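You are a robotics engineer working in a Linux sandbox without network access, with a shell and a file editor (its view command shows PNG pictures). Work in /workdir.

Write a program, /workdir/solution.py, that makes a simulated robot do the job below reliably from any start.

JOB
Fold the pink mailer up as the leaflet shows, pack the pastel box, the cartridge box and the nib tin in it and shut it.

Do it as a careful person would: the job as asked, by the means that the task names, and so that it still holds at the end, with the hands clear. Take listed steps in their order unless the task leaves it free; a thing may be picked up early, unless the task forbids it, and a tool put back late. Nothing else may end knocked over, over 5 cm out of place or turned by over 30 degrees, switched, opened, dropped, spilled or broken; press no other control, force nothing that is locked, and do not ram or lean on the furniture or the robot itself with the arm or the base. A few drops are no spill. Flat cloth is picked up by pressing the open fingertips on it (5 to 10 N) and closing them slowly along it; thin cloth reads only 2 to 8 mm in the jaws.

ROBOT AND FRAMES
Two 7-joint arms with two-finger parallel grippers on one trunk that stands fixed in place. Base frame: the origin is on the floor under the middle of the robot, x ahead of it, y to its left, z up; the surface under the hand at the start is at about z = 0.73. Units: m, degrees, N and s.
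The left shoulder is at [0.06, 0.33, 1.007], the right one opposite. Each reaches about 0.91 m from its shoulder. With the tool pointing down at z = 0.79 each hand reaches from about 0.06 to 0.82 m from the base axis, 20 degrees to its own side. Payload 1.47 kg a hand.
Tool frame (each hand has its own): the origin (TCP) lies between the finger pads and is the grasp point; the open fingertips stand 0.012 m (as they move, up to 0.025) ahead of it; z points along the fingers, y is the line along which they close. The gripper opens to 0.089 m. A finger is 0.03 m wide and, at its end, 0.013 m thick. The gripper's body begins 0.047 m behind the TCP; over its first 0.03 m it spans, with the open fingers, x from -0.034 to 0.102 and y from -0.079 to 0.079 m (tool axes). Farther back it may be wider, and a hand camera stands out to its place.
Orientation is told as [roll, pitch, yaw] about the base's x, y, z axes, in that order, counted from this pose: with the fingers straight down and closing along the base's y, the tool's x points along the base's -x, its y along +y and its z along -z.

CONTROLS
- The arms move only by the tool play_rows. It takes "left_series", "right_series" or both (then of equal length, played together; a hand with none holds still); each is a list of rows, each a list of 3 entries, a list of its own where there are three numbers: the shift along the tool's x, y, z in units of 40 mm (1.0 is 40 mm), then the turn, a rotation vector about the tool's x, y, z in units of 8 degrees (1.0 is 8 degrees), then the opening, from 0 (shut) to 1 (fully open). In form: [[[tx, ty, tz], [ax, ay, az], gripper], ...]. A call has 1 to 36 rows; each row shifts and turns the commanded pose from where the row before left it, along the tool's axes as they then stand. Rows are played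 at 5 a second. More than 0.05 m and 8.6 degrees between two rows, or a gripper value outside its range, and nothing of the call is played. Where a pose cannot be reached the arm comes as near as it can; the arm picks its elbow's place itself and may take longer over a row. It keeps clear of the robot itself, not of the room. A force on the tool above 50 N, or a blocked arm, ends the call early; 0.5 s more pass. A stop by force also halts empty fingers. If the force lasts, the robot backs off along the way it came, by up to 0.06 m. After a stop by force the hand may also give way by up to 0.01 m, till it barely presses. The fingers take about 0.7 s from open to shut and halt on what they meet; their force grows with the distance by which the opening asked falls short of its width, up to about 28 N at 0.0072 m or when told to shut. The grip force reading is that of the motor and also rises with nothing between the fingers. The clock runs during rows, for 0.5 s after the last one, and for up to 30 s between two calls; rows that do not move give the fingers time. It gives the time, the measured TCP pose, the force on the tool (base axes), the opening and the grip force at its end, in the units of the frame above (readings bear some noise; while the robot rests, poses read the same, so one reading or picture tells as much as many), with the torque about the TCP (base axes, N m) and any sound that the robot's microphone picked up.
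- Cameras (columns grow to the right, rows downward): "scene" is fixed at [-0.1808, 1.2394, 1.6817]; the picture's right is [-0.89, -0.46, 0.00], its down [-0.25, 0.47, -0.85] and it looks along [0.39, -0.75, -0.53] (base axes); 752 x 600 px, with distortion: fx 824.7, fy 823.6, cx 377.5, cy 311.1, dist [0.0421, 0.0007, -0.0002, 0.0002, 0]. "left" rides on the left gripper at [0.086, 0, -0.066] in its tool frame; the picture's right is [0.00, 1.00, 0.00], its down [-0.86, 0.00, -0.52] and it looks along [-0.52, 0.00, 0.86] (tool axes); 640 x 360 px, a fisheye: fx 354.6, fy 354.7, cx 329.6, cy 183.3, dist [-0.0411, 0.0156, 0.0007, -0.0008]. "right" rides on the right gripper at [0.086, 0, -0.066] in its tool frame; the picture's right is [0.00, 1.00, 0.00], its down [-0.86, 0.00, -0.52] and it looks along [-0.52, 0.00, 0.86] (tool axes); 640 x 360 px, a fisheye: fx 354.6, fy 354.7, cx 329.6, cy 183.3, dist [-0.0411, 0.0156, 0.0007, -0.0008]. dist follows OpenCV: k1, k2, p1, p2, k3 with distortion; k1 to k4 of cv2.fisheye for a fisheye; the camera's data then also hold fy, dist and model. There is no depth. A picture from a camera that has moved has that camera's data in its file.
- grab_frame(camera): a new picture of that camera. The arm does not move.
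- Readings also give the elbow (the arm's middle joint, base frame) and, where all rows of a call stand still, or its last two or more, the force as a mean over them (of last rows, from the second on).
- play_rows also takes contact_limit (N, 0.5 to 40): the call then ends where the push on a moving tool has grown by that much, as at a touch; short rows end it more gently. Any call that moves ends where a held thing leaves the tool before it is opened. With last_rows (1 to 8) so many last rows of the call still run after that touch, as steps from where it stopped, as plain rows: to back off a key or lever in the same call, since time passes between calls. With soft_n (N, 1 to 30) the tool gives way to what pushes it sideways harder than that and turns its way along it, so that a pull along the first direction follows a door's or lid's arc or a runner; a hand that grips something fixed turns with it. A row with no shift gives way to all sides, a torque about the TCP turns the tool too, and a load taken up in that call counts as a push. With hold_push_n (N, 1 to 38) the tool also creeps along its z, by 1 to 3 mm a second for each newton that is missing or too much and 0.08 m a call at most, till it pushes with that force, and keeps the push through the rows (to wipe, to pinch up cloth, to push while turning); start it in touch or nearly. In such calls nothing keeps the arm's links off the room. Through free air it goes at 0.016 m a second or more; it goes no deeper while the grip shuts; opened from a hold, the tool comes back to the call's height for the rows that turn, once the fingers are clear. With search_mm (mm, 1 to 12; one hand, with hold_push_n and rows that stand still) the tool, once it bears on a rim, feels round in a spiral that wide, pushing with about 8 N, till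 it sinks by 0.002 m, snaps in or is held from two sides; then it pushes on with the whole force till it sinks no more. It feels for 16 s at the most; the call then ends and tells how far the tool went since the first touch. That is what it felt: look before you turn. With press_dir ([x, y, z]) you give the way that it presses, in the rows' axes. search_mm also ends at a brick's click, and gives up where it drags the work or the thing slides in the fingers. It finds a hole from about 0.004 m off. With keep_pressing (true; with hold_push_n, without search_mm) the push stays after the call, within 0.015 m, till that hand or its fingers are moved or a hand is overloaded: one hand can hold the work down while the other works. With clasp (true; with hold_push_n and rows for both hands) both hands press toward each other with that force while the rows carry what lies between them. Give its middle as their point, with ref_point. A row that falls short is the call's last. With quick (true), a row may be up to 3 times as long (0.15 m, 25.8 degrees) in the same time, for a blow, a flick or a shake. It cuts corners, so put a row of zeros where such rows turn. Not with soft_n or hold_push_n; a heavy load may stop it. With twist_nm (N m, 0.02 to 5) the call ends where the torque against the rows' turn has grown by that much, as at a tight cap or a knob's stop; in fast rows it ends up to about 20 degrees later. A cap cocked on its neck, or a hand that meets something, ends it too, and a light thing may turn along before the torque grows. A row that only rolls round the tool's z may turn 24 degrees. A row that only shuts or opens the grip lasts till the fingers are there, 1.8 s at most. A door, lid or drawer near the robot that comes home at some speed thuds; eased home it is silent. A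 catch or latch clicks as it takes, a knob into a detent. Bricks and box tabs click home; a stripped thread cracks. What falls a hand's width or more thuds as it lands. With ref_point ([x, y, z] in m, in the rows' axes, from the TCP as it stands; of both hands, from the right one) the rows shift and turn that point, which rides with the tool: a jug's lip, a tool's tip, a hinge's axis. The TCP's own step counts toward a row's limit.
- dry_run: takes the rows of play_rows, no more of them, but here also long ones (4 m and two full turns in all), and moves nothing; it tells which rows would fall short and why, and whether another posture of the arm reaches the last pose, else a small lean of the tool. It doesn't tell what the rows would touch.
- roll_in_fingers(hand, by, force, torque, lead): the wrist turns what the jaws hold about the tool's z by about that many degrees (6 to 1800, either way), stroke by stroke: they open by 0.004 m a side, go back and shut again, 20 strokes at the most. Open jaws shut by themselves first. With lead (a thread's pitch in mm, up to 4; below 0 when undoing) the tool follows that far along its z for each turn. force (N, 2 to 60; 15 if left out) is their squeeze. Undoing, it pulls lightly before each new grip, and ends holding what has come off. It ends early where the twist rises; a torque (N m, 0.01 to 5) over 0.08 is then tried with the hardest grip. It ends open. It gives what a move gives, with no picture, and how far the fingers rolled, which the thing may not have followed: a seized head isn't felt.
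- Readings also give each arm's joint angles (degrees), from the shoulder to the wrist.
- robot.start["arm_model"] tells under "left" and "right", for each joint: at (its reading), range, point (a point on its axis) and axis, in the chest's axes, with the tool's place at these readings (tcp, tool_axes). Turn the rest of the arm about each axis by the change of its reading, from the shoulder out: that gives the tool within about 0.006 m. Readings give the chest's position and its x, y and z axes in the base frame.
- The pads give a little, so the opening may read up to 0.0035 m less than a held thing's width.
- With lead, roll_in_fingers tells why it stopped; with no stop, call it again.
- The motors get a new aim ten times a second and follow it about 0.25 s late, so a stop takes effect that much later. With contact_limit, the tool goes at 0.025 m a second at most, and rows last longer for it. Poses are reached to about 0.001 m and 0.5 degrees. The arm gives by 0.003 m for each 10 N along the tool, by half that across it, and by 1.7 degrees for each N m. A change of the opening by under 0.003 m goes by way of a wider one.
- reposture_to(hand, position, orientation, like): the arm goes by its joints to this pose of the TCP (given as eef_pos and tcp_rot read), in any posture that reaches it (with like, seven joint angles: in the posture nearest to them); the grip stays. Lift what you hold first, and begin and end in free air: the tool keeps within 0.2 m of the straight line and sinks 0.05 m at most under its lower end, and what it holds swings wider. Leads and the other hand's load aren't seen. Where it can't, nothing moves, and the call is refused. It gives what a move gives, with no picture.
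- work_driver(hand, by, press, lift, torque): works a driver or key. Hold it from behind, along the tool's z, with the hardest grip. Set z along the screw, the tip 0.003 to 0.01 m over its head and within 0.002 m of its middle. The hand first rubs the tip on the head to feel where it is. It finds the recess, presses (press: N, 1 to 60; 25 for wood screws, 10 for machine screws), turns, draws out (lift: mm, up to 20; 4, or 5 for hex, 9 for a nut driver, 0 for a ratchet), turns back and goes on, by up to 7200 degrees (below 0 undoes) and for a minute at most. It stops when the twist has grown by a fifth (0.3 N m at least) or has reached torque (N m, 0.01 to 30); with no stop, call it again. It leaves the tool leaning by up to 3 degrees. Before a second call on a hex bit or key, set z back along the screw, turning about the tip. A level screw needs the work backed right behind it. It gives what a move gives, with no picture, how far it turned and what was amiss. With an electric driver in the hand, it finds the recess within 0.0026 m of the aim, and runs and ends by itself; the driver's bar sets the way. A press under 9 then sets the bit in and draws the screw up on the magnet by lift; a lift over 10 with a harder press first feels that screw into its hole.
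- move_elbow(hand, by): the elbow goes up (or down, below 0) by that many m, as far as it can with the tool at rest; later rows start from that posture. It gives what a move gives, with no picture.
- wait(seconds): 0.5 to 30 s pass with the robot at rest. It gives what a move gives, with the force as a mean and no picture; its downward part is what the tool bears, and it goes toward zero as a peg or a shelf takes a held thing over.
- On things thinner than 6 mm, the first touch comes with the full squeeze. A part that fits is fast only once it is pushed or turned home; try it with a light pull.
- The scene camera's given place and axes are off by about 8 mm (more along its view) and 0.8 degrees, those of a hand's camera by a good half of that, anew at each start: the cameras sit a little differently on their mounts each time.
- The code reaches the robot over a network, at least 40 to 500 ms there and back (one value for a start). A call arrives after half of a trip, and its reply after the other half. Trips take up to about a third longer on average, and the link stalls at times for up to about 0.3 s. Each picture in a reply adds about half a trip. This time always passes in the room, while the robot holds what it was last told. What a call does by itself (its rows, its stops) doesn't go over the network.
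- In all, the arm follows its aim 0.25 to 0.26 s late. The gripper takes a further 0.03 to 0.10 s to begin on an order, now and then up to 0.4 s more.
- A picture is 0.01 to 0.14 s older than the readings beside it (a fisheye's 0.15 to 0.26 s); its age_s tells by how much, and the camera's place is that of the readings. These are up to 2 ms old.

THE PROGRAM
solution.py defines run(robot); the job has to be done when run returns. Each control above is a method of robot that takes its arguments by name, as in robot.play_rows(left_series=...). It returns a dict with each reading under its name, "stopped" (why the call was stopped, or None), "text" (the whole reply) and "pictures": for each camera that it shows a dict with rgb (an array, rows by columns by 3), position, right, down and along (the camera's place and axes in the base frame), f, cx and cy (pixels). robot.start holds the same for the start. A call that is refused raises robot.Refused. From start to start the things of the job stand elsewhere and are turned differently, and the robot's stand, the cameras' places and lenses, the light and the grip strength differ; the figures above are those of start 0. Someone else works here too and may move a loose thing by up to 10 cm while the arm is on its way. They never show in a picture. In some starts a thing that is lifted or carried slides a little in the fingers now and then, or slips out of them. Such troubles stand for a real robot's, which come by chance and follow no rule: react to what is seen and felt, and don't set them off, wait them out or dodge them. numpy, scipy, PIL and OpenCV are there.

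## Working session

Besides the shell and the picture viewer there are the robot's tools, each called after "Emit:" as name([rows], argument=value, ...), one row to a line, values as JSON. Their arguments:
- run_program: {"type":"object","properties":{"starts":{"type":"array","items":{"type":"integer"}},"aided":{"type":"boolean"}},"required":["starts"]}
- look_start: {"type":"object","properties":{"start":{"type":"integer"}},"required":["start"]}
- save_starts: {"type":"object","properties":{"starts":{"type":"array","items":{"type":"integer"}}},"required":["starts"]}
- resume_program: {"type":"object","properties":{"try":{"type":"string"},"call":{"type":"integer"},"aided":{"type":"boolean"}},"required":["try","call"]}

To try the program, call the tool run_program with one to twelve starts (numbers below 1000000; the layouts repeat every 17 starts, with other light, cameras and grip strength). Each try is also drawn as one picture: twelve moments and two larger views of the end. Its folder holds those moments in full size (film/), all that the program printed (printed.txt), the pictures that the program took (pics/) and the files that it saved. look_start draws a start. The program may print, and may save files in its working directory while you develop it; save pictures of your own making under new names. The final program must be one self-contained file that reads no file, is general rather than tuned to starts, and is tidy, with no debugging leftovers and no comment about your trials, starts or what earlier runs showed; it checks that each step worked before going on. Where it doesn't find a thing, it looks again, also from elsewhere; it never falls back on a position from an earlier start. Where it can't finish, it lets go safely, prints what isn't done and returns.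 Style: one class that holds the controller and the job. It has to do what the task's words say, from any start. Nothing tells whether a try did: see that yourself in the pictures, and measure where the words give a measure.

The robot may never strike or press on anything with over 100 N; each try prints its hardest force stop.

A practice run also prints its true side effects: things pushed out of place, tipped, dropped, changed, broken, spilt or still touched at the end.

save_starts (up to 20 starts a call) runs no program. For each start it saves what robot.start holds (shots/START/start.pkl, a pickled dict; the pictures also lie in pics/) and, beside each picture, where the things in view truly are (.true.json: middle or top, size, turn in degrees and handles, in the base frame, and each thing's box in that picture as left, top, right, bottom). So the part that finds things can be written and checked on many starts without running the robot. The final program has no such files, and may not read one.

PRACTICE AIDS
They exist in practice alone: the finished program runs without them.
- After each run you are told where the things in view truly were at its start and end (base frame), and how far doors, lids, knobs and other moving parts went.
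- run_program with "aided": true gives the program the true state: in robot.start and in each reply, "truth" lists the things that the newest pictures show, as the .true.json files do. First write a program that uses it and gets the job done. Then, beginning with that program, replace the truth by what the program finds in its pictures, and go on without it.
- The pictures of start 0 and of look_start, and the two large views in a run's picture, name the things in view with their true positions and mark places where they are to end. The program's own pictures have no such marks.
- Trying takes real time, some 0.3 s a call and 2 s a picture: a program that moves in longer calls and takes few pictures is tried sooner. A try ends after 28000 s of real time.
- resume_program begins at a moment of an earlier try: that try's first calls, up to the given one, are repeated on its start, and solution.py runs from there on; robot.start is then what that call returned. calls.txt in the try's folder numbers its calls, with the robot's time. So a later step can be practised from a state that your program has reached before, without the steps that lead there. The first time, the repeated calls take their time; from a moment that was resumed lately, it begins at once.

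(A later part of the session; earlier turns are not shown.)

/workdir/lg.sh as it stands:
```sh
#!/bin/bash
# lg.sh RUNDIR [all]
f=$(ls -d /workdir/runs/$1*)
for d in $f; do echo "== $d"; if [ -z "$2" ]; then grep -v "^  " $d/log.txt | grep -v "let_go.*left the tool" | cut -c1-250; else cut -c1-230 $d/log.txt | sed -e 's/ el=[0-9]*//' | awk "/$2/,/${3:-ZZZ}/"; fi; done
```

```bash
cd /workdir; for s in 35 36 38 40 42 43; do ./lg.sh 128_start$s | grep -v "^SEE\|^THING\|^PUSH" | cut -c1-200; done
```

```text
== /workdir/runs/128_start35
INHAND 23 cartridge box off [-0.2 -0.4 -3.9] yaw 0 tilt 0
INHAND 36 nib tin off [ 3.2 -0.1 -2.8] yaw 0 tilt 0
INHAND 50 pastel box off [ 0.9 -0.3 -1.9] yaw 0 tilt 0
MARK after prepare [] call 128 t 302.2 wall 258
MARK after fold_front [] call 152 t 377.6 wall 318
MARK after fold_back [] call 181 t 476.9 wall 403
MARK after fold_ears ['right'] call 202 t 528.2 wall 447
MARK after fold_ears ['left'] call 220 t 574.7 wall 493
!  221 left fly:384<square_back:1078 left hand out of reach, approached as far as the arm can: row 7 (row 7: the arm is stretched; short by 0.02 m and 0.0 degrees)
!  222 left square_back:1079<fold_side:1292 left hand out of reach, approached as far as the arm can: row 1 (row 1: the arm is stretched; short by 0.008 m and 0.0 degrees)
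!  248 left latch_side:1115<fold_side:1297 heard: click
MARK after fold_side ['left'] call 258 t 655.9 wall 579
!  280 right latch_side:1115<fold_side:1297 heard: click
MARK after fold_side ['right'] call 290 t 730.3 wall 666
MARK after fold_lid_flaps [] call 327 t 849.8 wall 796
INHAND 342 pastel box off [ 2.3  0.2 -2.9] yaw 0 tilt 0
INHAND 368 cartridge box off [ 0.1  0.3 -3.7] yaw 1 tilt 0
!  376 left fly:384<shove:790 left hand out of reach, approached as far as the arm can: row 4 (row 4: the arm would meet the other arm; short by 0.041 m and 0.0 degrees)
INHAND 398 nib tin off [ 3.3  0.1 -3.2] yaw 0 tilt 0
MARK after pack [] call 405 t 1009.1 wall 982
!  411 left fly:384<shut_lid:1200 left hand out of reach, approached as far as the arm can: row 7 (row 7: the arm is stretched; short by 0.002 m and 6.0 degrees)
PEEK 414 lid [ 480.2 -130.   -87.7] tilt 0 bw=91 l=4 t=55 rfe=90 rbe=90 row=90 rwt=79 riw=100 rwi=103 lwt=74 lwi=103
PEEK 416 lid [ 479.1 -129.5  -86.9] tilt 0 fw=83 bw=91 l=24 t=55 rfe=90 rbe=90 row=90 rwt=79 riw=100 rwi=103 lwt=74 lwi=103
PEEK 418 lid [ 478.9 -129.6  -87.2] tilt 0 fw=83 bw=91 l=30 t=55 rfe=90 rbe=90 row=90 rwt=79 riw=100 rwi=103 lwt=74 lwi=103
PEEK 420 lid [ 475.2 -129.   -85.7] tilt 0 bw=91 l=17 t=88 rfe=90 rbe=90 row=90 rwt=79 riw=100 rwi=103 lwt=74 lwi=103
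PEEK 422 lid [ 475.3 -129.1  -85.8] tilt 0 bw=91 l=20 t=109 rfe=90 rbe=90 row=90 rwt=79 riw=100 rwi=103 lwt=74 liw=105 lwi=103
PEEK 424 lid [ 475.1 -129.2  -85.7] tilt 0 fw=83 bw=91 l=46 t=110 rfe=90 rbe=90 row=90 rwt=79 riw=100 rwi=103 lwt=74 lwi=103
PEEK 426 lid [ 475.6 -128.9  -86. ] tilt 0 fw=83 bw=92 l=64 t=116 rfe=90 rbe=90 row=90 rwt=79 riw=100 rwi=103 lwt=74 lwi=103
PEEK 428 lid [ 475.6 -128.9  -86. ] tilt 0 fw=83 bw=92 l=64 t=116 rfe=90 rbe=90 row=90 rwt=79 riw=100 rwi=103 lwt=74 lwi=103
PEEK 430 lid [ 476.  -129.   -86.1] tilt 0 fw=82 bw=92 l=68 t=98 rfe=90 rbe=90 row=90 rwt=79 riw=100 rwi=103 lwt=74 lwi=103
PEEK 432 lid [ 476.  -129.   -86.1] tilt 0 fw=82 bw=92 l=77 t=96 rfe=90 rbe=90 row=90 rwt=79 riw=100 rwi=103 lwt=74 lwi=103
PEEK 434 lid [ 476.  -129.   -86.1] tilt 0 fw=82 bw=92 l=78 t=96 rfe=90 rbe=90 row=90 rwt=79 riw=100 rwi=103 lwt=74 lwi=104
PEEK 436 lid [ 476.  -129.   -86.1] tilt 0 fw=82 bw=92 l=77 t=96 rfe=90 rbe=90 row=90 rwt=79 riw=100 rwi=103 lwt=74 lwi=103
PEEK 438 lid [ 476.  -129.   -86.1] tilt 0 fw=82 bw=92 l=77 t=96 rfe=90 rbe=90 row=90 rwt=79 riw=100 rwi=103 lwt=74 lwi=103
PEEK 440 lid [ 476.  -129.   -86.1] tilt 0 fw=84 bw=92 l=77 t=97 rfe=90 rbe=90 row=90 rwt=79 riw=100 rwi=103 lwt=74 lwi=104
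PEEK 442 lid [ 476.  -129.   -86.1] tilt 0 fw=91 bw=92 l=77 t=101 rfe=90 rbe=90 row=90 rwt=79 riw=100 rwi=103 lwt=74 lwi=104
!  443 left shut_lid:1210<shut:1347 stopped in row 4 (left hand): the held thing left the tool; the commanded pose is now the measured one
MARK after shut [] call 451 t 1068.2 wall 1063
PEEK 453 end [ 476.  -128.7  -86. ] tilt 0 fw=91 bw=91 l=77 t=101 rwt=78 rwi=103 lfe=89 low=90 lwt=74 liw=105 lwi=104
== /workdir/runs/128_start36
INHAND 23 cartridge box off [ 0.5 -0.3 -2.8] yaw -1 tilt 0
INHAND 36 nib tin off [ 3.5  0.3 -0.5] yaw 0 tilt 0
INHAND 49 pastel box off [ 3.9  0.1 -4.7] yaw 0 tilt 0
MARK after prepare [] call 105 t 249.3 wall 218
MARK after fold_front [] call 128 t 324.2 wall 275
MARK after fold_back [] call 157 t 423.5 wall 360
MARK after fold_ears ['right'] call 180 t 476.8 wall 406
!  195 left fold_front_ear:1050<fold_ears:1285 stopped in row 18 (left hand): the held thing left the tool; the commanded pose is now the measured one
MARK after fold_ears ['left'] call 202 t 530.3 wall 453
!  227 left latch_side:1115<fold_side:1297 heard: click
MARK after fold_side ['left'] call 235 t 609.7 wall 539
!  257 right latch_side:1115<fold_side:1297 heard: click
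MARK after fold_side ['right'] call 267 t 683.8 wall 619
MARK after fold_lid_flaps [] call 304 t 806.4 wall 753
INHAND 319 pastel box off [ 4.3  0.3 -3.7] yaw 0 tilt 0
INHAND 349 cartridge box off [ 0.7  0.1 -3.5] yaw 0 tilt 0
INHAND 378 nib tin off [ 1.9  0.2 -2.8] yaw 1 tilt 0
MARK after pack [] call 387 t 975.5 wall 942
PEEK 395 lid [476.  -28.1 -92. ] tilt 0 bw=87 t=55 rfe=90 rbe=90 row=90 rwt=84 riw=95 rwi=103 lwt=83 lwi=103
PEEK 397 lid [476. -28. -92.] tilt 0 bw=91 l=13 t=55 rfe=90 rbe=90 row=90 rwt=84 riw=95 rwi=103 lwt=82 liw=97 lwi=103
PEEK 399 lid [476.  -27.9 -92. ] tilt 0 fw=83 bw=91 l=30 t=55 rfe=90 rbe=90 row=90 rwt=84 riw=95 rwi=103 lwt=82 lwi=103
PEEK 401 lid [472.1 -27.1 -90.9] tilt 0 bw=91 l=18 t=90 rfe=90 rbe=90 row=90 rwt=84 riw=95 rwi=103 lwt=82 lwi=103
PEEK 403 lid [472.1 -27.1 -90.9] tilt 0 bw=91 l=21 t=109 rfe=90 rbe=90 row=90 rwt=84 riw=95 rwi=103 lwt=82 lwi=103
PEEK 405 lid [472.2 -27.  -90.9] tilt 0 bw=91 l=25 t=114 rfe=90 rbe=90 row=90 rwt=84 riw=95 rwi=103 lwt=82 liw=97 lwi=103
!  406 left shut_lid:1203<shut:1347 stopped in row 4 (left hand): the held thing left the tool; the commanded pose is now the measured one
PEEK 410 lid [476.  -26.9 -92. ] tilt 0 fw=83 bw=91 l=68 t=98 rfe=90 rbe=90 row=90 rwt=84 riw=95 rwi=103 lwt=82 lwi=103
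PEEK 412 lid [476.  -26.9 -92. ] tilt 0 fw=83 bw=91 l=77 t=96 rfe=90 rbe=90 row=90 rwt=84 riw=95 rwi=103 lwt=82 lwi=103
PEEK 414 lid [476.  -26.9 -92. ] tilt 0 fw=83 bw=91 l=78 t=96 rfe=90 rbe=90 row=90 rwt=84 riw=95 rwi=103 lwt=82 lwi=104
PEEK 417 lid [476.  -26.9 -92. ] tilt 0 fw=83 bw=91 l=78 t=96 rfe=90 rbe=90 row=90 rwt=84 riw=95 rwi=103 lwt=82 lwi=106
PEEK 419 lid [476.  -26.9 -92. ] tilt 0 fw=83 bw=91 l=77 t=96 rfe=90 rbe=90 row=90 rwt=84 riw=95 rwi=103 lwt=82 lwi=105
PEEK 421 lid [476.  -26.9 -92. ] tilt 0 fw=83 bw=91 l=78 t=96 rfe=90 rbe=90 row=90 rwt=84 riw=95 rwi=103 lwt=82 lwi=106
PEEK 423 lid [477.  -26.9 -92. ] tilt 0 fw=90 bw=92 l=78 t=100 rfe=90 rbe=90 row=90 rwt=84 riw=95 rwi=103 lwt=82 lwi=106
!  424 left shut_lid:1210<shut:1347 stopped in row 3 (left hand): the held thing left the tool; the commanded pose is now the measured one
PEEK 427 lid [477.  -26.9 -92. ] tilt 0 fw=90 bw=92 l=78 t=100 rfe=90 rbe=90 row=90 rwt=84 riw=95 rwi=103 lwt=82 lwi=106
MARK after shut [] call 434 t 1036.9 wall 1025
PEEK 436 end [477.  -26.5 -91.9] tilt 0 fw=90 bw=91 l=78 t=100 rwt=84 riw=95 rwi=103 lfe=89 low=90 lwt=82 lwi=106
== /workdir/runs/128_start38
INHAND 23 nib tin off [ 1.  -0.2 -0.1] yaw 0 tilt 0
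INHAND 36 cartridge box off [ 1.8 -0.1 -2.5] yaw 0 tilt 0
INHAND 50 pastel box off [ 1.8 -0.2 -3.2] yaw 0 tilt 0
MARK after prepare [] call 85 t 163.2 wall 146
MARK after fold_front [] call 112 t 243.8 wall 207
MARK after fold_back [] call 144 t 340.5 wall 291
MARK after fold_ears ['right'] call 167 t 390.6 wall 332
MARK after fold_ears ['left'] call 185 t 434.6 wall 370
!  207 left latch_side:1115<fold_side:1297 heard: click
MARK after fold_side ['left'] call 217 t 507.6 wall 442
!  228 right raise_side:1064<fold_side:1296 stopped in row 13 (right hand): the force on the tool passed its limit at 50 N (the readings are from after the stop); the commanded pose is now the measure
!  256 right latch_side:1115<fold_side:1297 heard: click
MARK after fold_side ['right'] call 264 t 606.8 wall 540
MARK after fold_lid_flaps [] call 301 t 723.8 wall 656
!  311 left pick:713<pack_thing:1319 stopped in row 4 (left hand): the force on the tool changed by as much as was asked; the commanded pose now lies on the row's line, as far along as the tool got
INHAND 323 pastel box off [ 3.6 -0.3 -0.8] yaw 0 tilt 5
INHAND 351 cartridge box off [ 0.7 -0.1 -2.2] yaw 0 tilt 0
INHAND 380 nib tin off [0.2 1.4 6. ] yaw 2 tilt 1
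!  384 left set_down:725<stow:765 stopped in row 3 (left hand): the force on the tool changed by as much as was asked; the commanded pose now lies on the row's line, as far along as the tool got
MARK after pack [] call 389 t 889.8 wall 853
PEEK 397 lid [476.1 -31.2 -84.1] tilt 0 bw=86 t=56 rfe=89 rbe=89 row=90 rwt=80 riw=99 rwi=103 lwt=81 lwi=103
PEEK 399 lid [461.2 -30.4 -77.8] tilt 0 bw=89 l=4 t=56 rfe=89 rbe=89 row=90 rwt=80 riw=99 rwi=103 lwt=81 lwi=103
PEEK 401 lid [449.9 -30.9 -74.9] tilt 0 bw=91 l=4 t=56 rfe=89 rbe=89 row=90 rwt=80 riw=99 rwi=103 lwt=81 lwi=103
PEEK 403 lid [425. -40. -70.] tilt 0 bw=86 l=-12 t=82 rfe=90 rbe=90 row=90 rwt=80 riw=99 rwi=103 lwt=81 lwi=103
PEEK 405 lid [412.9 -33.  -80.8] tilt 1 bw=86 l=-7 t=86 rfe=89 rbe=89 row=90 rwt=80 riw=99 rwi=103 lwt=81 lwi=103
PEEK 407 lid [416.7 -31.9 -84. ] tilt 0 bw=86 l=-5 t=88 rfe=89 rbe=89 row=90 rwt=80 riw=99 rwi=103 lwt=81 lwi=103
PEEK 409 lid [416.3 -32.3 -83.8] tilt 0 bw=87 l=6 t=97 rfe=89 rbe=89 row=90 rwt=80 riw=99 rwi=103 lwt=81 lwi=103
PEEK 411 lid [416.3 -32.3 -83.8] tilt 0 bw=88 l=6 t=97 rfe=89 rbe=89 row=90 rwt=80 riw=99 rwi=103 lwt=81 lwi=103
PEEK 413 lid [413.3 -32.3 -83.8] tilt 4 bw=88 l=4 t=94 rfe=89 rbe=89 row=90 rwt=80 riw=99 rwi=103 lwt=81 lwi=103
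PEEK 415 lid [413.2 -33.  -83.7] tilt 4 bw=88 l=-2 t=94 rfe=89 rbe=89 row=90 rwt=80 riw=99 rwi=103 lwt=81 lwi=103
PEEK 417 lid [413.2 -33.  -83.7] tilt 4 bw=88 l=-2 t=94 rfe=89 rbe=89 row=90 rwt=80 riw=99 rwi=103 lwt=81 lwi=103
PEEK 425 lid [413.3 -33.3 -83.8] tilt 3 bw=88 l=-3 t=94 rfe=89 rbe=89 row=90 rwt=80 riw=99 rwi=103 lwt=81 lwi=103
PEEK 427 lid [413.3 -33.3 -83.8] tilt 0 bw=88 l=16 t=92 rbe=89 row=90 rwt=80 riw=99 rwi=103 lwt=80 liw=99 lwi=103
PEEK 429 lid [415.1 -33.1 -83.8] tilt 15 fw=82 bw=82 l=45 t=86 rbe=89 row=90 rwt=80 riw=99 rwi=103 lwt=80 lwi=103
PEEK 431 lid [419.1 -33.1 -83.7] tilt 27 fw=82 bw=82 l=55 t=86 rbe=89 row=90 rwt=80 riw=99 rwi=103 lwt=80 lwi=103
PEEK 433 lid [419.1 -33.1 -83.7] tilt 27 fw=82 bw=82 l=55 t=86 rbe=90 row=90 rwt=80 riw=100 rwi=103 lwt=80 lwi=103
PEEK 435 lid [425.  -28.8 -83.2] tilt 0 bw=82 l=28 t=81 rfe=89 rbe=89 row=90 rwt=80 riw=100 rwi=103 lwt=80 lwi=103
!  OVERRIDE
!  FOLD tuck 88 54.6
!  Traceback (most recent call last):
RuntimeError: the lid would not stay shut

== /workdir/runs/128_start40
INHAND 23 cartridge box off [ 0.3  0.6 -3.6] yaw 0 tilt 0
INHAND 47 nib tin off [ 2.6 -0.2 -1.7] yaw 0 tilt 0
INHAND 60 pastel box off [ 0.6 -0.2 -4.1] yaw 0 tilt 0
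!  99 left push_blank:941<place_blank:862 stopped in row 4 (left hand): the force on the tool passed its limit at 50 N (the readings are from after the stop); the commanded pose is now the measured on
MARK after prepare [] call 126 t 257.9 wall 230
MARK after fold_front [] call 155 t 340.9 wall 294
MARK after fold_back [] call 186 t 436.0 wall 378
MARK after fold_ears ['right'] call 207 t 484.9 wall 422
MARK after fold_ears ['left'] call 228 t 536.7 wall 470
!  252 left latch_side:1115<fold_side:1297 heard: click
MARK after fold_side ['left'] call 262 t 610.8 wall 549
!  284 right latch_side:1115<fold_side:1297 heard: click
MARK after fold_side ['right'] call 294 t 680.1 wall 632
MARK after fold_lid_flaps [] call 331 t 797.1 wall 763
INHAND 346 pastel box off [ 1.9 -0.1 -3.6] yaw 0 tilt 0
INHAND 371 cartridge box off [ 6.2  0.9 22.3] yaw 1 tilt 0
!  372 left trim:398<set_down:724 stopped in row 2 (left hand): the held thing left the tool; the commanded pose is now the measured one
!  375 left set_down:725<stow:765 stopped in row 5 (left hand): the force on the tool changed by as much as was asked; the commanded pose now lies on the row's line, as far along as the tool got
INHAND 401 nib tin off [ 2.  -0.5 -2.8] yaw 0 tilt 0
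MARK after pack [] call 408 t 942.2 wall 932
PEEK 416 lid [495. -27. -90.] tilt 0 bw=86 t=56 rfe=90 rbe=90 row=90 rwt=79 riw=100 rwi=103 lwt=79 lwi=103
PEEK 418 lid [488.  -24.2 -86.1] tilt 0 bw=91 l=6 t=56 rfe=90 rbe=90 row=90 rwt=79 riw=100 rwi=103 lwt=78 lwi=103
PEEK 420 lid [471.2 -22.4 -78.7] tilt 0 bw=91 l=7 t=56 rfe=90 rbe=90 row=90 rwt=79 riw=100 rwi=103 lwt=78 lwi=103
PEEK 422 lid [455.9 -26.3 -74.1] tilt 0 bw=91 l=-10 t=80 rfe=90 rbe=90 row=90 rwt=79 riw=100 rwi=103 lwt=78 lwi=103
PEEK 424 lid [454.3 -25.9 -75. ] tilt 0 bw=91 l=-6 t=96 rfe=90 rbe=90 row=90 rwt=79 riw=100 rwi=103 lwt=78 lwi=103
PEEK 426 lid [453.9 -25.9 -74.9] tilt 0 bw=91 l=-3 t=102 rfe=90 rbe=90 row=90 rwt=79 riw=100 rwi=103 lwt=78 lwi=103
PEEK 428 lid [454.1 -24.8 -75.3] tilt 0 bw=91 l=16 t=113 rfe=90 rbe=90 row=90 rwt=79 riw=100 rwi=103 lwt=78 lwi=103
PEEK 430 lid [454.1 -24.8 -75.3] tilt 0 bw=91 l=16 t=113 rfe=90 rbe=90 row=90 rwt=79 riw=100 rwi=103 lwt=78 lwi=103
PEEK 432 lid [454.3 -24.2 -75.9] tilt 0 bw=91 l=5 t=97 rfe=90 rbe=90 row=90 rwt=79 riw=100 rwi=103 lwt=78 lwi=103
PEEK 434 lid [454.7 -24.2 -76. ] tilt 0 bw=91 t=95 rfe=90 rbe=90 row=90 rwt=79 riw=100 rwi=103 lwt=78 lwi=103
PEEK 436 lid [454.7 -24.2 -76. ] tilt 0 bw=91 t=95 rfe=90 rbe=90 row=90 rwt=79 riw=100 rwi=103 lwt=78 lwi=103
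PEEK 444 lid [452.1 -24.1 -76.1] tilt 0 bw=91 l=4 t=96 rfe=90 rbe=90 row=90 rwt=79 riw=100 rwi=103 lwt=78 lwi=103
!  445 left shut_lid:1209<shut:1347 stopped in row 4 (left hand): the held thing left the tool; the commanded pose is now the measured one
PEEK 448 lid [443.5 -21.  -80.7] tilt 4 bw=91 l=23 t=94 rfe=90 rbe=89 row=90 rwt=79 riw=100 rwi=103 lwt=78 lwi=103
PEEK 450 lid [447.  -20.8 -80.8] tilt 21 fw=82 bw=88 l=45 t=92 rfe=89 rbe=89 row=90 rwt=78 riw=101 rwi=103 lwi=103
PEEK 452 lid [448.8 -20.3 -80.9] tilt 26 fw=82 bw=84 l=53 t=92 rfe=89 rbe=89 row=90 rwt=78 riw=101 rwi=103 lwi=103
!  453 left shut_lid:1210<shut:1347 stopped in row 4 (left hand): the held thing left the tool; the commanded pose is now the measured one
!  FOLD tuck 88 54.7
!  Traceback (most recent call last):
RuntimeError: the lid would not stay shut

== /workdir/runs/128_start42
INHAND 23 nib tin off [ 4.2  0.4 -2.7] yaw 0 tilt 0
INHAND 37 cartridge box off [-0.1  0.2 -2.9] yaw 0 tilt 0
INHAND 51 pastel box off [ 1.8  0.4 -2.4] yaw 0 tilt 0
MARK after prepare [] call 92 t 181.6 wall 146
MARK after fold_front [] call 121 t 267.8 wall 209
MARK after fold_back [] call 159 t 381.2 wall 304
MARK after fold_ears ['right'] call 186 t 447.1 wall 357
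!  204 left fold_front_ear:1050<fold_ears:1285 stopped in row 16 (right hand): the force on the tool passed its limit at 50 N (the readings are from after the stop); the commanded pose is now the meas
MARK after fold_ears ['left'] call 208 t 506.8 wall 407
!  OVERRIDE
!  FOLD left outer wall 39 0.4
!  FOLD left inner wall 68 19.7
!  FOLD left inner wall 68 29.8
!  267 left roll_side:1104<latch_side:1109 stopped in row 15 (left hand): the force on the tool passed its limit at 59 N (the readings are from after the stop) (hand on the other arm); the commanded p
!  268 left latch_side:1110<fold_side:1297 stopped in row 6 (left hand): the force on the tool passed its limit at 50 N (the readings are from after the stop) (hand on the other arm); the commanded po
!  FOLD left inner wall 73 115.8
!  FOLD left wall top 37 61.5
!  280 left fly:384<square_back:1078 left hand out of reach, approached as far as the arm can: row 8 (row 8: the arm is stretched; short by 0.013 m and 0.0 degrees)
!  281 left square_back:1079<fold_side:1297 left hand out of reach, approached as far as the arm can: row 1 (row 1: the arm is stretched; short by 0.012 m and 0.0 degrees)
!  282 left square_back:1080<fold_side:1297 left hand out of reach, approached as far as the arm can: row 2 (row 2: the arm is stretched; short by 0.013 m and 0.0 degrees)
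!  285 left roll_side:1104<latch_side:1109 stopped in row 15 (left hand): the force on the tool passed its limit at 56 N (the readings are from after the stop) (hand on the other arm); the commanded p
!  286 left latch_side:1110<fold_side:1297 stopped in row 6 (left hand): the force on the tool passed its limit at 63 N (the readings are from after the stop) (hand on the other arm); the commanded po
!  287 left latch_side:1112<fold_side:1297 stopped in row 5 (left hand): the force on the tool passed its limit at 65 N (the readings are from after the stop) (hand on the other arm); the commanded po
!  288 left latch_side:1115<fold_side:1297 stopped in row 16 (left hand): the force on the tool passed its limit at 54 N (the readings are from after the stop) (hand on the other arm); the commanded p
!  289 left latch_side:1115<fold_side:1297 stopped in row 18 (left hand): the force on the tool passed its limit at 54 N (the readings are from after the stop) (hand on the other arm); the commanded p
!  290 left latch_side:1115<fold_side:1297 stopped in row 17 (left hand): the force on the tool passed its limit at 54 N (the readings are from after the stop) (hand on the other arm); the commanded p
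!  291 left latch_side:1115<fold_side:1297 stopped in row 23 (left hand): the force on the tool passed its limit at 53 N (the readings are from after the stop) (hand on the other arm); the commanded p
!  292 left latch_side:1115<fold_side:1297 stopped in row 19 (left hand): the force on the tool passed its limit at 54 N (the readings are from after the stop) (hand on the other arm); the commanded p
!  FOLD right front ear 92 66.8
!  298 left fly:384<square_back:1078 left hand out of reach, approached as far as the arm can: row 7 (row 7: the arm is stretched; short by 0.007 m and 0.0 degrees)
!  299 left square_back:1079<fold_side:1297 left hand out of reach, approached as far as the arm can: row 1 (row 1: the arm is stretched; short by 0.011 m and 0.0 degrees)
!  300 left square_back:1080<fold_side:1297 left hand out of reach, approached as far as the arm can: row 1 (row 1: the arm is stretched; short by 0.007 m and 0.0 degrees)
!  304 left latch_side:1110<fold_side:1297 stopped in row 4 (left hand): the force on the tool passed its limit at 54 N (the readings are from after the stop) (hand on the other arm); the commanded po
!  312 left latch_side:1118<fold_side:1297 stopped in row 7 (left hand): the held thing left the tool; the commanded pose is now the measured one
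!  Traceback (most recent call last):
RuntimeError: the left outer wall would not stay folded

== /workdir/runs/128_start43
INHAND 21 cartridge box off [ 0.1 -0.2 -1.7] yaw 0 tilt 0
INHAND 34 nib tin off [ 1.   0.2 -1.8] yaw 0 tilt 0
INHAND 47 pastel box off [ 4.6 -0.1 -4.6] yaw 0 tilt 0
MARK after prepare [] call 76 t 148.6 wall 150
MARK after fold_front [] call 106 t 234.3 wall 217
MARK after fold_back [] call 137 t 331.4 wall 304
MARK after fold_ears ['right'] call 161 t 384.0 wall 348
MARK after fold_ears ['left'] call 179 t 427.6 wall 385
!  180 left fly:384<square_back:1078 left hand out of reach, approached as far as the arm can: row 6 (row 6: the arm is stretched; short by 0.004 m and 0.0 degrees)
!  181 left square_back:1079<fold_side:1292 left hand out of reach, approached as far as the arm can: row 1 (row 1: the arm is stretched; short by 0.008 m and 0.0 degrees)
!  205 left latch_side:1115<fold_side:1297 heard: click
MARK after fold_side ['left'] call 215 t 504.3 wall 461
!  236 right latch_side:1115<fold_side:1297 heard: click
MARK after fold_side ['right'] call 246 t 578.0 wall 538
MARK after fold_lid_flaps [] call 284 t 695.8 wall 651
INHAND 299 pastel box off [ 2.8  0.4 -2.9] yaw 0 tilt 0
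INHAND 325 cartridge box off [ 0.9  0.3 -2.2] yaw 0 tilt 0
!  333 left fly:384<shove:790 left hand out of reach, approached as far as the arm can: row 4 (row 4: the arm would meet the other arm; short by 0.038 m and 0.0 degrees)
INHAND 351 nib tin off [ 1.6  0.4 -2.8] yaw 0 tilt 0
MARK after pack [] call 358 t 836.3 wall 834
!  361 left fly:384<shut_lid:1200 left hand out of reach, approached as far as the arm can: row 7 (row 7: the arm is stretched; short by 0.003 m and 9.0 degrees)
PEEK 364 lid [ 493.1 -133.   -88.9] tilt 0 bw=90 l=4 t=55 rfe=89 rbe=89 row=90 rwt=82 riw=97 rwi=103 lwt=78 lwi=103
PEEK 366 lid [ 492.9 -133.1  -89.1] tilt 0 fw=83 bw=92 l=23 t=55 rfe=89 rbe=89 row=90 rwt=82 riw=97 rwi=103 lwt=78 lwi=103
PEEK 368 lid [ 492.9 -133.1  -89.1] tilt 0 fw=83 bw=92 l=29 t=55 rfe=89 rbe=89 row=90 rwt=82 riw=97 rwi=103 lwt=78 lwi=103
PEEK 370 lid [ 487.9 -132.2  -87.2] tilt 0 bw=91 l=15 t=90 rfe=89 rbe=89 row=90 rwt=82 riw=97 rwi=103 lwt=78 lwi=103
PEEK 372 lid [ 487.9 -132.2  -87.2] tilt 0 bw=91 l=19 t=109 rfe=89 rbe=89 row=90 rwt=82 riw=97 rwi=103 lwt=78 lwi=103
PEEK 374 lid [ 487.9 -132.2  -87.2] tilt 0 bw=91 l=21 t=115 rfe=89 rbe=89 row=90 rwt=82 riw=97 rwi=103 lwt=78 lwi=103
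PEEK 376 lid [ 487.9 -131.9  -87.2] tilt 0 fw=83 bw=92 l=38 t=116 rfe=89 rbe=89 row=90 rwt=82 riw=97 rwi=103 lwt=78 lwi=103
PEEK 378 lid [ 487.9 -131.9  -87.2] tilt 0 fw=83 bw=92 l=38 t=116 rfe=89 rbe=89 row=90 rwt=82 riw=97 rwi=103 lwt=78 lwi=103
PEEK 380 lid [ 487.9 -131.9  -87.2] tilt 0 fw=83 bw=92 l=69 t=74 rfe=90 rbe=90 row=90 rwt=82 riw=97 rwi=103 lwt=78 lwi=103
PEEK 382 lid [ 487.9 -131.9  -87.2] tilt 0 fw=83 bw=92 l=77 t=66 rfe=90 rbe=90 row=90 rwt=82 riw=97 rwi=103 lwt=78 lwi=103
PEEK 384 lid [ 487.9 -131.9  -87.2] tilt 0 fw=83 bw=92 l=77 t=65 rfe=90 rbe=90 row=90 rwt=82 riw=97 rwi=103 lwt=78 lwi=104
PEEK 386 lid [ 487.9 -131.9  -87.2] tilt 0 fw=83 bw=92 l=74 t=65 rfe=90 rbe=90 row=90 rwt=82 riw=97 rwi=103 lwt=78 lwi=103
PEEK 388 lid [ 487.9 -131.9  -87.2] tilt 0 fw=83 bw=92 l=77 t=65 rfe=90 rbe=90 row=90 rwt=82 riw=97 rwi=103 lwt=78 lwi=103
PEEK 390 lid [ 487.9 -131.9  -87.2] tilt 0 fw=91 bw=91 l=76 t=84 rfe=90 rbe=90 row=90 rwt=82 riw=97 rwi=103 lwt=78 lwi=103
PEEK 392 lid [ 491.  -132.5  -88.1] tilt 0 fw=91 bw=91 l=77 t=86 rfe=90 rbe=90 row=90 rwt=82 riw=97 rwi=103 lwt=78 lwi=103
!  393 left shut_lid:1210<shut:1347 stopped in row 4 (left hand): the held thing left the tool; the commanded pose is now the measured one
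!  FOLD tuck 88 66.5
!  Traceback (most recent call last):
RuntimeError: the lid would not stay shut
```

```bash
cd /workdir; ./lg.sh 128_start36 'MARK after pack' | cut -c1-200 | sed -e 's/rfe.*//' -e 's/<shut:1347//'
```

```text
== /workdir/runs/128_start36
MARK after pack [] call 387 t 975.5 wall 942
  388 l t=980 fly:384<make_way:625 tip=[-456.9  -96.5  280.4] err=[-2.   0.2  0.4] F=[-0.2 -0.2 -0.1] gap=88.7 q=[-146, 33, 139, 130, -21, 77, 93] oF=[ 0.6  0.  19.7]
  389 l t=984 fly:386<make_way:625 tip=[-455.5  -97.   279.6] err=[-0.5 -0.3 -0.4] F=[-0.3 -0.2  0.9] gap=88.7 q=[-17, -24, 1, 131, 0, 73, 73] oF=[ 0.4  0.  20.2]
  390 l t=985 fly:387<make_way:625 tip=[-455.5  -96.9  279.7] err=[-0.5 -0.2 -0.3] F=[-0.1 -0.  -0.2] gap=88.7 q=[-18, -24, 1, 131, 0, 73, 73] oF=[ 0.7 -0.4 20. ]
  391 l t=988 fly:384<shut:1346 tip=[-142.3  -70.7  199.1] err=[-2.3 -0.7  1.9] F=[ 0.3 -0.  -0.1] gap=88.7 q=[-10, -12, 39, 131, 9, 58, 146] oF=[ 0.4 -0.2 19.7]
SEE 392 l shut:1346 [476.1 -28.4 -92.5] err [ 0.4 -0.2 -0.4] q=0.92/0.3 fw=84/83 bw=88/87 l=-6/-1 t=58/55 
  393 l t=992 fly:384<shut_lid:1200 tip=[-22.1  48.2 177.1] err=[-0.6 -0.6 -0.8] F=[-0.3  0.3  0.5] gap=86.0 q=[11, 47, 38, 63, -16, 95, 132] oF=[-0.4  0.2 19.4]
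  394 l t=993 shut_lid:1201 tip=[-25.1  20.2 122.7] err=[-0.5 -0.2  0.3] F=[-0.1  0.6 -0.3] gap=86.0 q=[6, 44, 40, 79, -17, 83, 134] oF=[ 0.4  0.5 19.4]
PEEK 395 lid [476.  -28.1 -92. ] tilt 0 bw=87 t=55 
  396 l t=995 shut_lid:1201 tip=[-25.   -5.3 122.4] err=[-0.5  0.9  0.9] F=[0.1 3.1 1.6] gap=86.8 q=[4, 40, 42, 88, -15, 79, 135] oF=[ 0.9  0.3 19. ]
PEEK 397 lid [476. -28. -92.] tilt 0 bw=91 l=13 t=55 
  398 l t=997 shut_lid:1201 tip=[-25.  -20.7 116.6] err=[-0.5  1.3  2.1] F=[1.7 4.1 1.8] gap=86.8 q=[3, 38, 42, 92, -14, 76, 136] oF=[ 1.1 -0.6 19.1]
PEEK 399 lid [476.  -27.9 -92. ] tilt 0 fw=83 bw=91 l=30 t=55 
  400 l t=999 shut_lid:1202 tip=[-25.9  -6.6 116.4] err=[-1.5  8.3 10.2] F=[-5.1  9.4 12.4] gap=67.2 q=[4, 37, 41, 91, -14, 76, 136] oF=[ 1.4 -2.6 20.4]
PEEK 401 lid [472.1 -27.1 -90.9] tilt 0 bw=91 l=18 t=90 
  402 l t=1001 shut_lid:1202 tip=[-26.1  -4.7 106.5] err=[-1.5  8.3 11. ] F=[-2.1 11.8 11. ] gap=55.7 q=[2, 27, 42, 107, -22, 57, 143] oF=[ 1. -3. 21.]
PEEK 403 lid [472.1 -27.1 -90.9] tilt 0 bw=91 l=21 t=109 
  404 l t=1003 shut_lid:1202 tip=[-25.7  -5.7 102.2] err=[-1.   8.1 11.9] F=[-3.   7.9 13. ] gap=52.1 q=[3, 23, 41, 114, -25, 50, 147] oF=[ 1.1 -3.1 20.5]
PEEK 405 lid [472.2 -27.  -90.9] tilt 0 bw=91 l=25 t=114 
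!  406 left shut_lid:1203 stopped in row 4 (left hand): the held thing left the tool; the commanded pose is now the measured one
  406 l t=1005 shut_lid:1203 tip=[-25.6 -20.8  84.5] err=[0. 0. 0.] F=[-3.5 -1.7  3.4] gap=47.0 q=[6, 20, 38, 120, -31, 43, 153] oF=[1.3 0.5 3.4]
  407 r t=1006 shut_lid:1203 tip=[97.  -0.4 52.4] err=[-1.1  4.8 11. ] F=[ 2.9 -3.5 25.1] gap=58.4 q=[12, 11, 9, 137, 38, 29, 80] oF=[-2.3  0.5  2.4]
  408 l t=1008 shut_lid:1203 tip=[-24.2 -21.   70.7] err=[0.9 0.3 1.3] F=[-2.9 -2.9  4. ] gap=44.7 q=[12, 18, 33, 127, -46, 34, 168] oF=[ 2.6 -3.2 25.7]
  409 l t=1010 shut_lid:1204 tip=[-22.9 -27.6  74.4] err=[2.  3.7 4. ] F=[0.6 1.7 4.8] gap=58.7 q=[5, 25, 39, 115, -24, 49, 146] oF=[ 1.7 -3.  24.8]
PEEK 410 lid [476.  -26.9 -92. ] tilt 0 fw=83 bw=91 l=68 t=98 
  411 l t=1012 shut_lid:1204 tip=[-22.7 -27.9  69.5] err=[1.9 6.9 7.3] F=[-0.5  4.3  9.3] gap=63.6 q=[4, 30, 40, 109, -20, 56, 141] oF=[ 1.9 -3.1 25.8]
PEEK 412 lid [476.  -26.9 -92. ] tilt 0 fw=83 bw=91 l=77 t=96 
  413 l t=1013 shut_lid:1204 tip=[-22.6 -27.8  69.2] err=[2. 7. 7.] F=[-0.6  4.5  9.6] gap=63.6 q=[4, 30, 40, 109, -20, 56, 141] oF=[ 2.4 -2.5 24.8]
PEEK 414 lid [476.  -26.9 -92. ] tilt 0 fw=83 bw=91 l=78 t=96 
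  415 l t=1015 press:434<shut_lid:1205 tip=[-22.7 -27.9  69.1] err=[1.9 6.9 6.2] F=[-0.8  3.9  9.1] gap=63.6 q=[4, 30, 40, 109, -20, 56, 141] oF=[ 2.5 -2.9 24.9]
  416 l t=1016 shut_lid:1209 tip=[-23.9 -37.   67.1] err=[0.8 1.5 0.3] F=[2.  2.3 0.8] gap=61.8 q=[7, 23, 38, 119, -26, 44, 148] oF=[ 1.3 -1.7 23.6]
PEEK 417 lid [476.  -26.9 -92. ] tilt 0 fw=83 bw=91 l=78 t=96 
  418 l t=1018 shut_lid:1209 tip=[-23.2 -38.5  61.3] err=[1.5 2.  2.5] F=[-1.3 -0.6  2.4] gap=61.8 q=[12, 19, 32, 127, -39, 34, 163] oF=[ 1.6 -1.8 23.6]
PEEK 419 lid [476.  -26.9 -92. ] tilt 0 fw=83 bw=91 l=77 t=96 
  420 l t=1020 shut_lid:1209 tip=[-23.4 -27.   57.6] err=[1.3 1.3 2.6] F=[-1.1 -2.4  5.5] gap=64.3 q=[13, 20, 31, 125, -40, 34, 162] oF=[ 1.3 -1.8 23.6]
PEEK 421 lid [476.  -26.9 -92. ] tilt 0 fw=83 bw=91 l=78 t=96 
  422 l t=1022 shut_lid:1209 tip=[-23.3 -21.   55.9] err=[ 1.4 -0.4  1. ] F=[-0.1 -3.1  3.9] gap=63.8 q=[13, 22, 31, 124, -40, 35, 161] oF=[ 1.3 -2.5 22.8]
PEEK 423 lid [477.  -26.9 -92. ] tilt 0 fw=90 bw=92 l=78 t=100 
!  424 left shut_lid:1210 stopped in row 3 (left hand): the held thing left the tool; the commanded pose is now the measured one
  424 l t=1024 shut_lid:1210 tip=[-24.2 -24.3  58.7] err=[0. 0. 0.] F=[-0.4 -0.6  2.6] gap=62.3 q=[13, 20, 31, 125, -40, 35, 162] oF=[0.4 0.  3.5]
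  425 r t=1025 shut_lid:1210 tip=[96.8 -0.1 52.5] err=[-1.3  5.  11.1] F=[ 1.3 -2.5 23.3] gap=58.3 q=[12, 11, 9, 137, 39, 28, 80] oF=[-1.1 -0.8  2. ]
  426 l t=1027 shut_lid:1210 tip=[-25.  -31.3  96.6] err=[-0.2  0.6 -1.8] F=[-0.1  0.9  0. ] gap=61.7 q=[11, 14, 34, 126, -32, 38, 156] oF=[ 1.2 -1.8 22.9]
PEEK 427 lid [477.  -26.9 -92. ] tilt 0 fw=90 bw=92 l=78 t=100 
  428 l t=1028 shut_lid:1210 tip=[-24.  -31.8 136.4] err=[ 0.8  0.2 -1. ] F=[ 0.3  0.2 -0.6] gap=61.7 q=[9, 9, 36, 124, -26, 43, 150] oF=[-0.3 -2.  22.6]
!  429 right let_go:976<shut:1348 stopped in row 6 (right hand): the held thing left the tool; the commanded pose is now the measured one
  429 r t=1030 let_go:976<shut:1348 tip=[100.5   2.7  67. ] err=[0. 0. 0.] F=[0.7 0.9 2.4] gap=55.1 q=[12, 8, 8, 137, 37, 30, 81] oF=[ 0.8 -0.2  0.6]
  430 l t=1031 let_go:976<shut:1348 tip=[-26.6 -31.  137.4] err=[-1.8  0.9  0. ] F=[-0.8 -0.5 -0.2] gap=61.7 q=[9, 9, 36, 124, -25, 43, 150] oF=[ 0.6 -0.4  0.3]
  431 r t=1033 let_go:976<shut:1348 tip=[131.6  -4.  141.9] err=[-0.8 -2.2 -3.4] F=[ 0.3 -0.2  0.5] gap=55.1 q=[9, -4, 5, 137, 30, 44, 85] oF=[0.1 0.2 0.5]
  432 r t=1035 fly:384<shut:1349 tip=[141.5 -73.5 193.7] err=[ 1.4 -3.4 -3.5] F=[ 0.2 -0.2  0.2] gap=88.7 q=[11, -16, 14, 139, 5, 58, 149] oF=[0.1 0.3 0.1]
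SEE 433 r shut:1349 [476.3 -27.1 -92.5] err [ 0.7 -0.7 -0.6] q=0.94/0.3 fw=88/90 bw=91/91 l=78/78 t=88/100 
MARK after shut [] call 434 t 1036.9 wall 1025
PEEK 436 end [477.  -26.5 -91.9] tilt 0 fw=90 bw=91 l=78 t=100 rwt=84 riw=95 rwi=103 lfe=89 low=90 lwt=82 lwi=106
```

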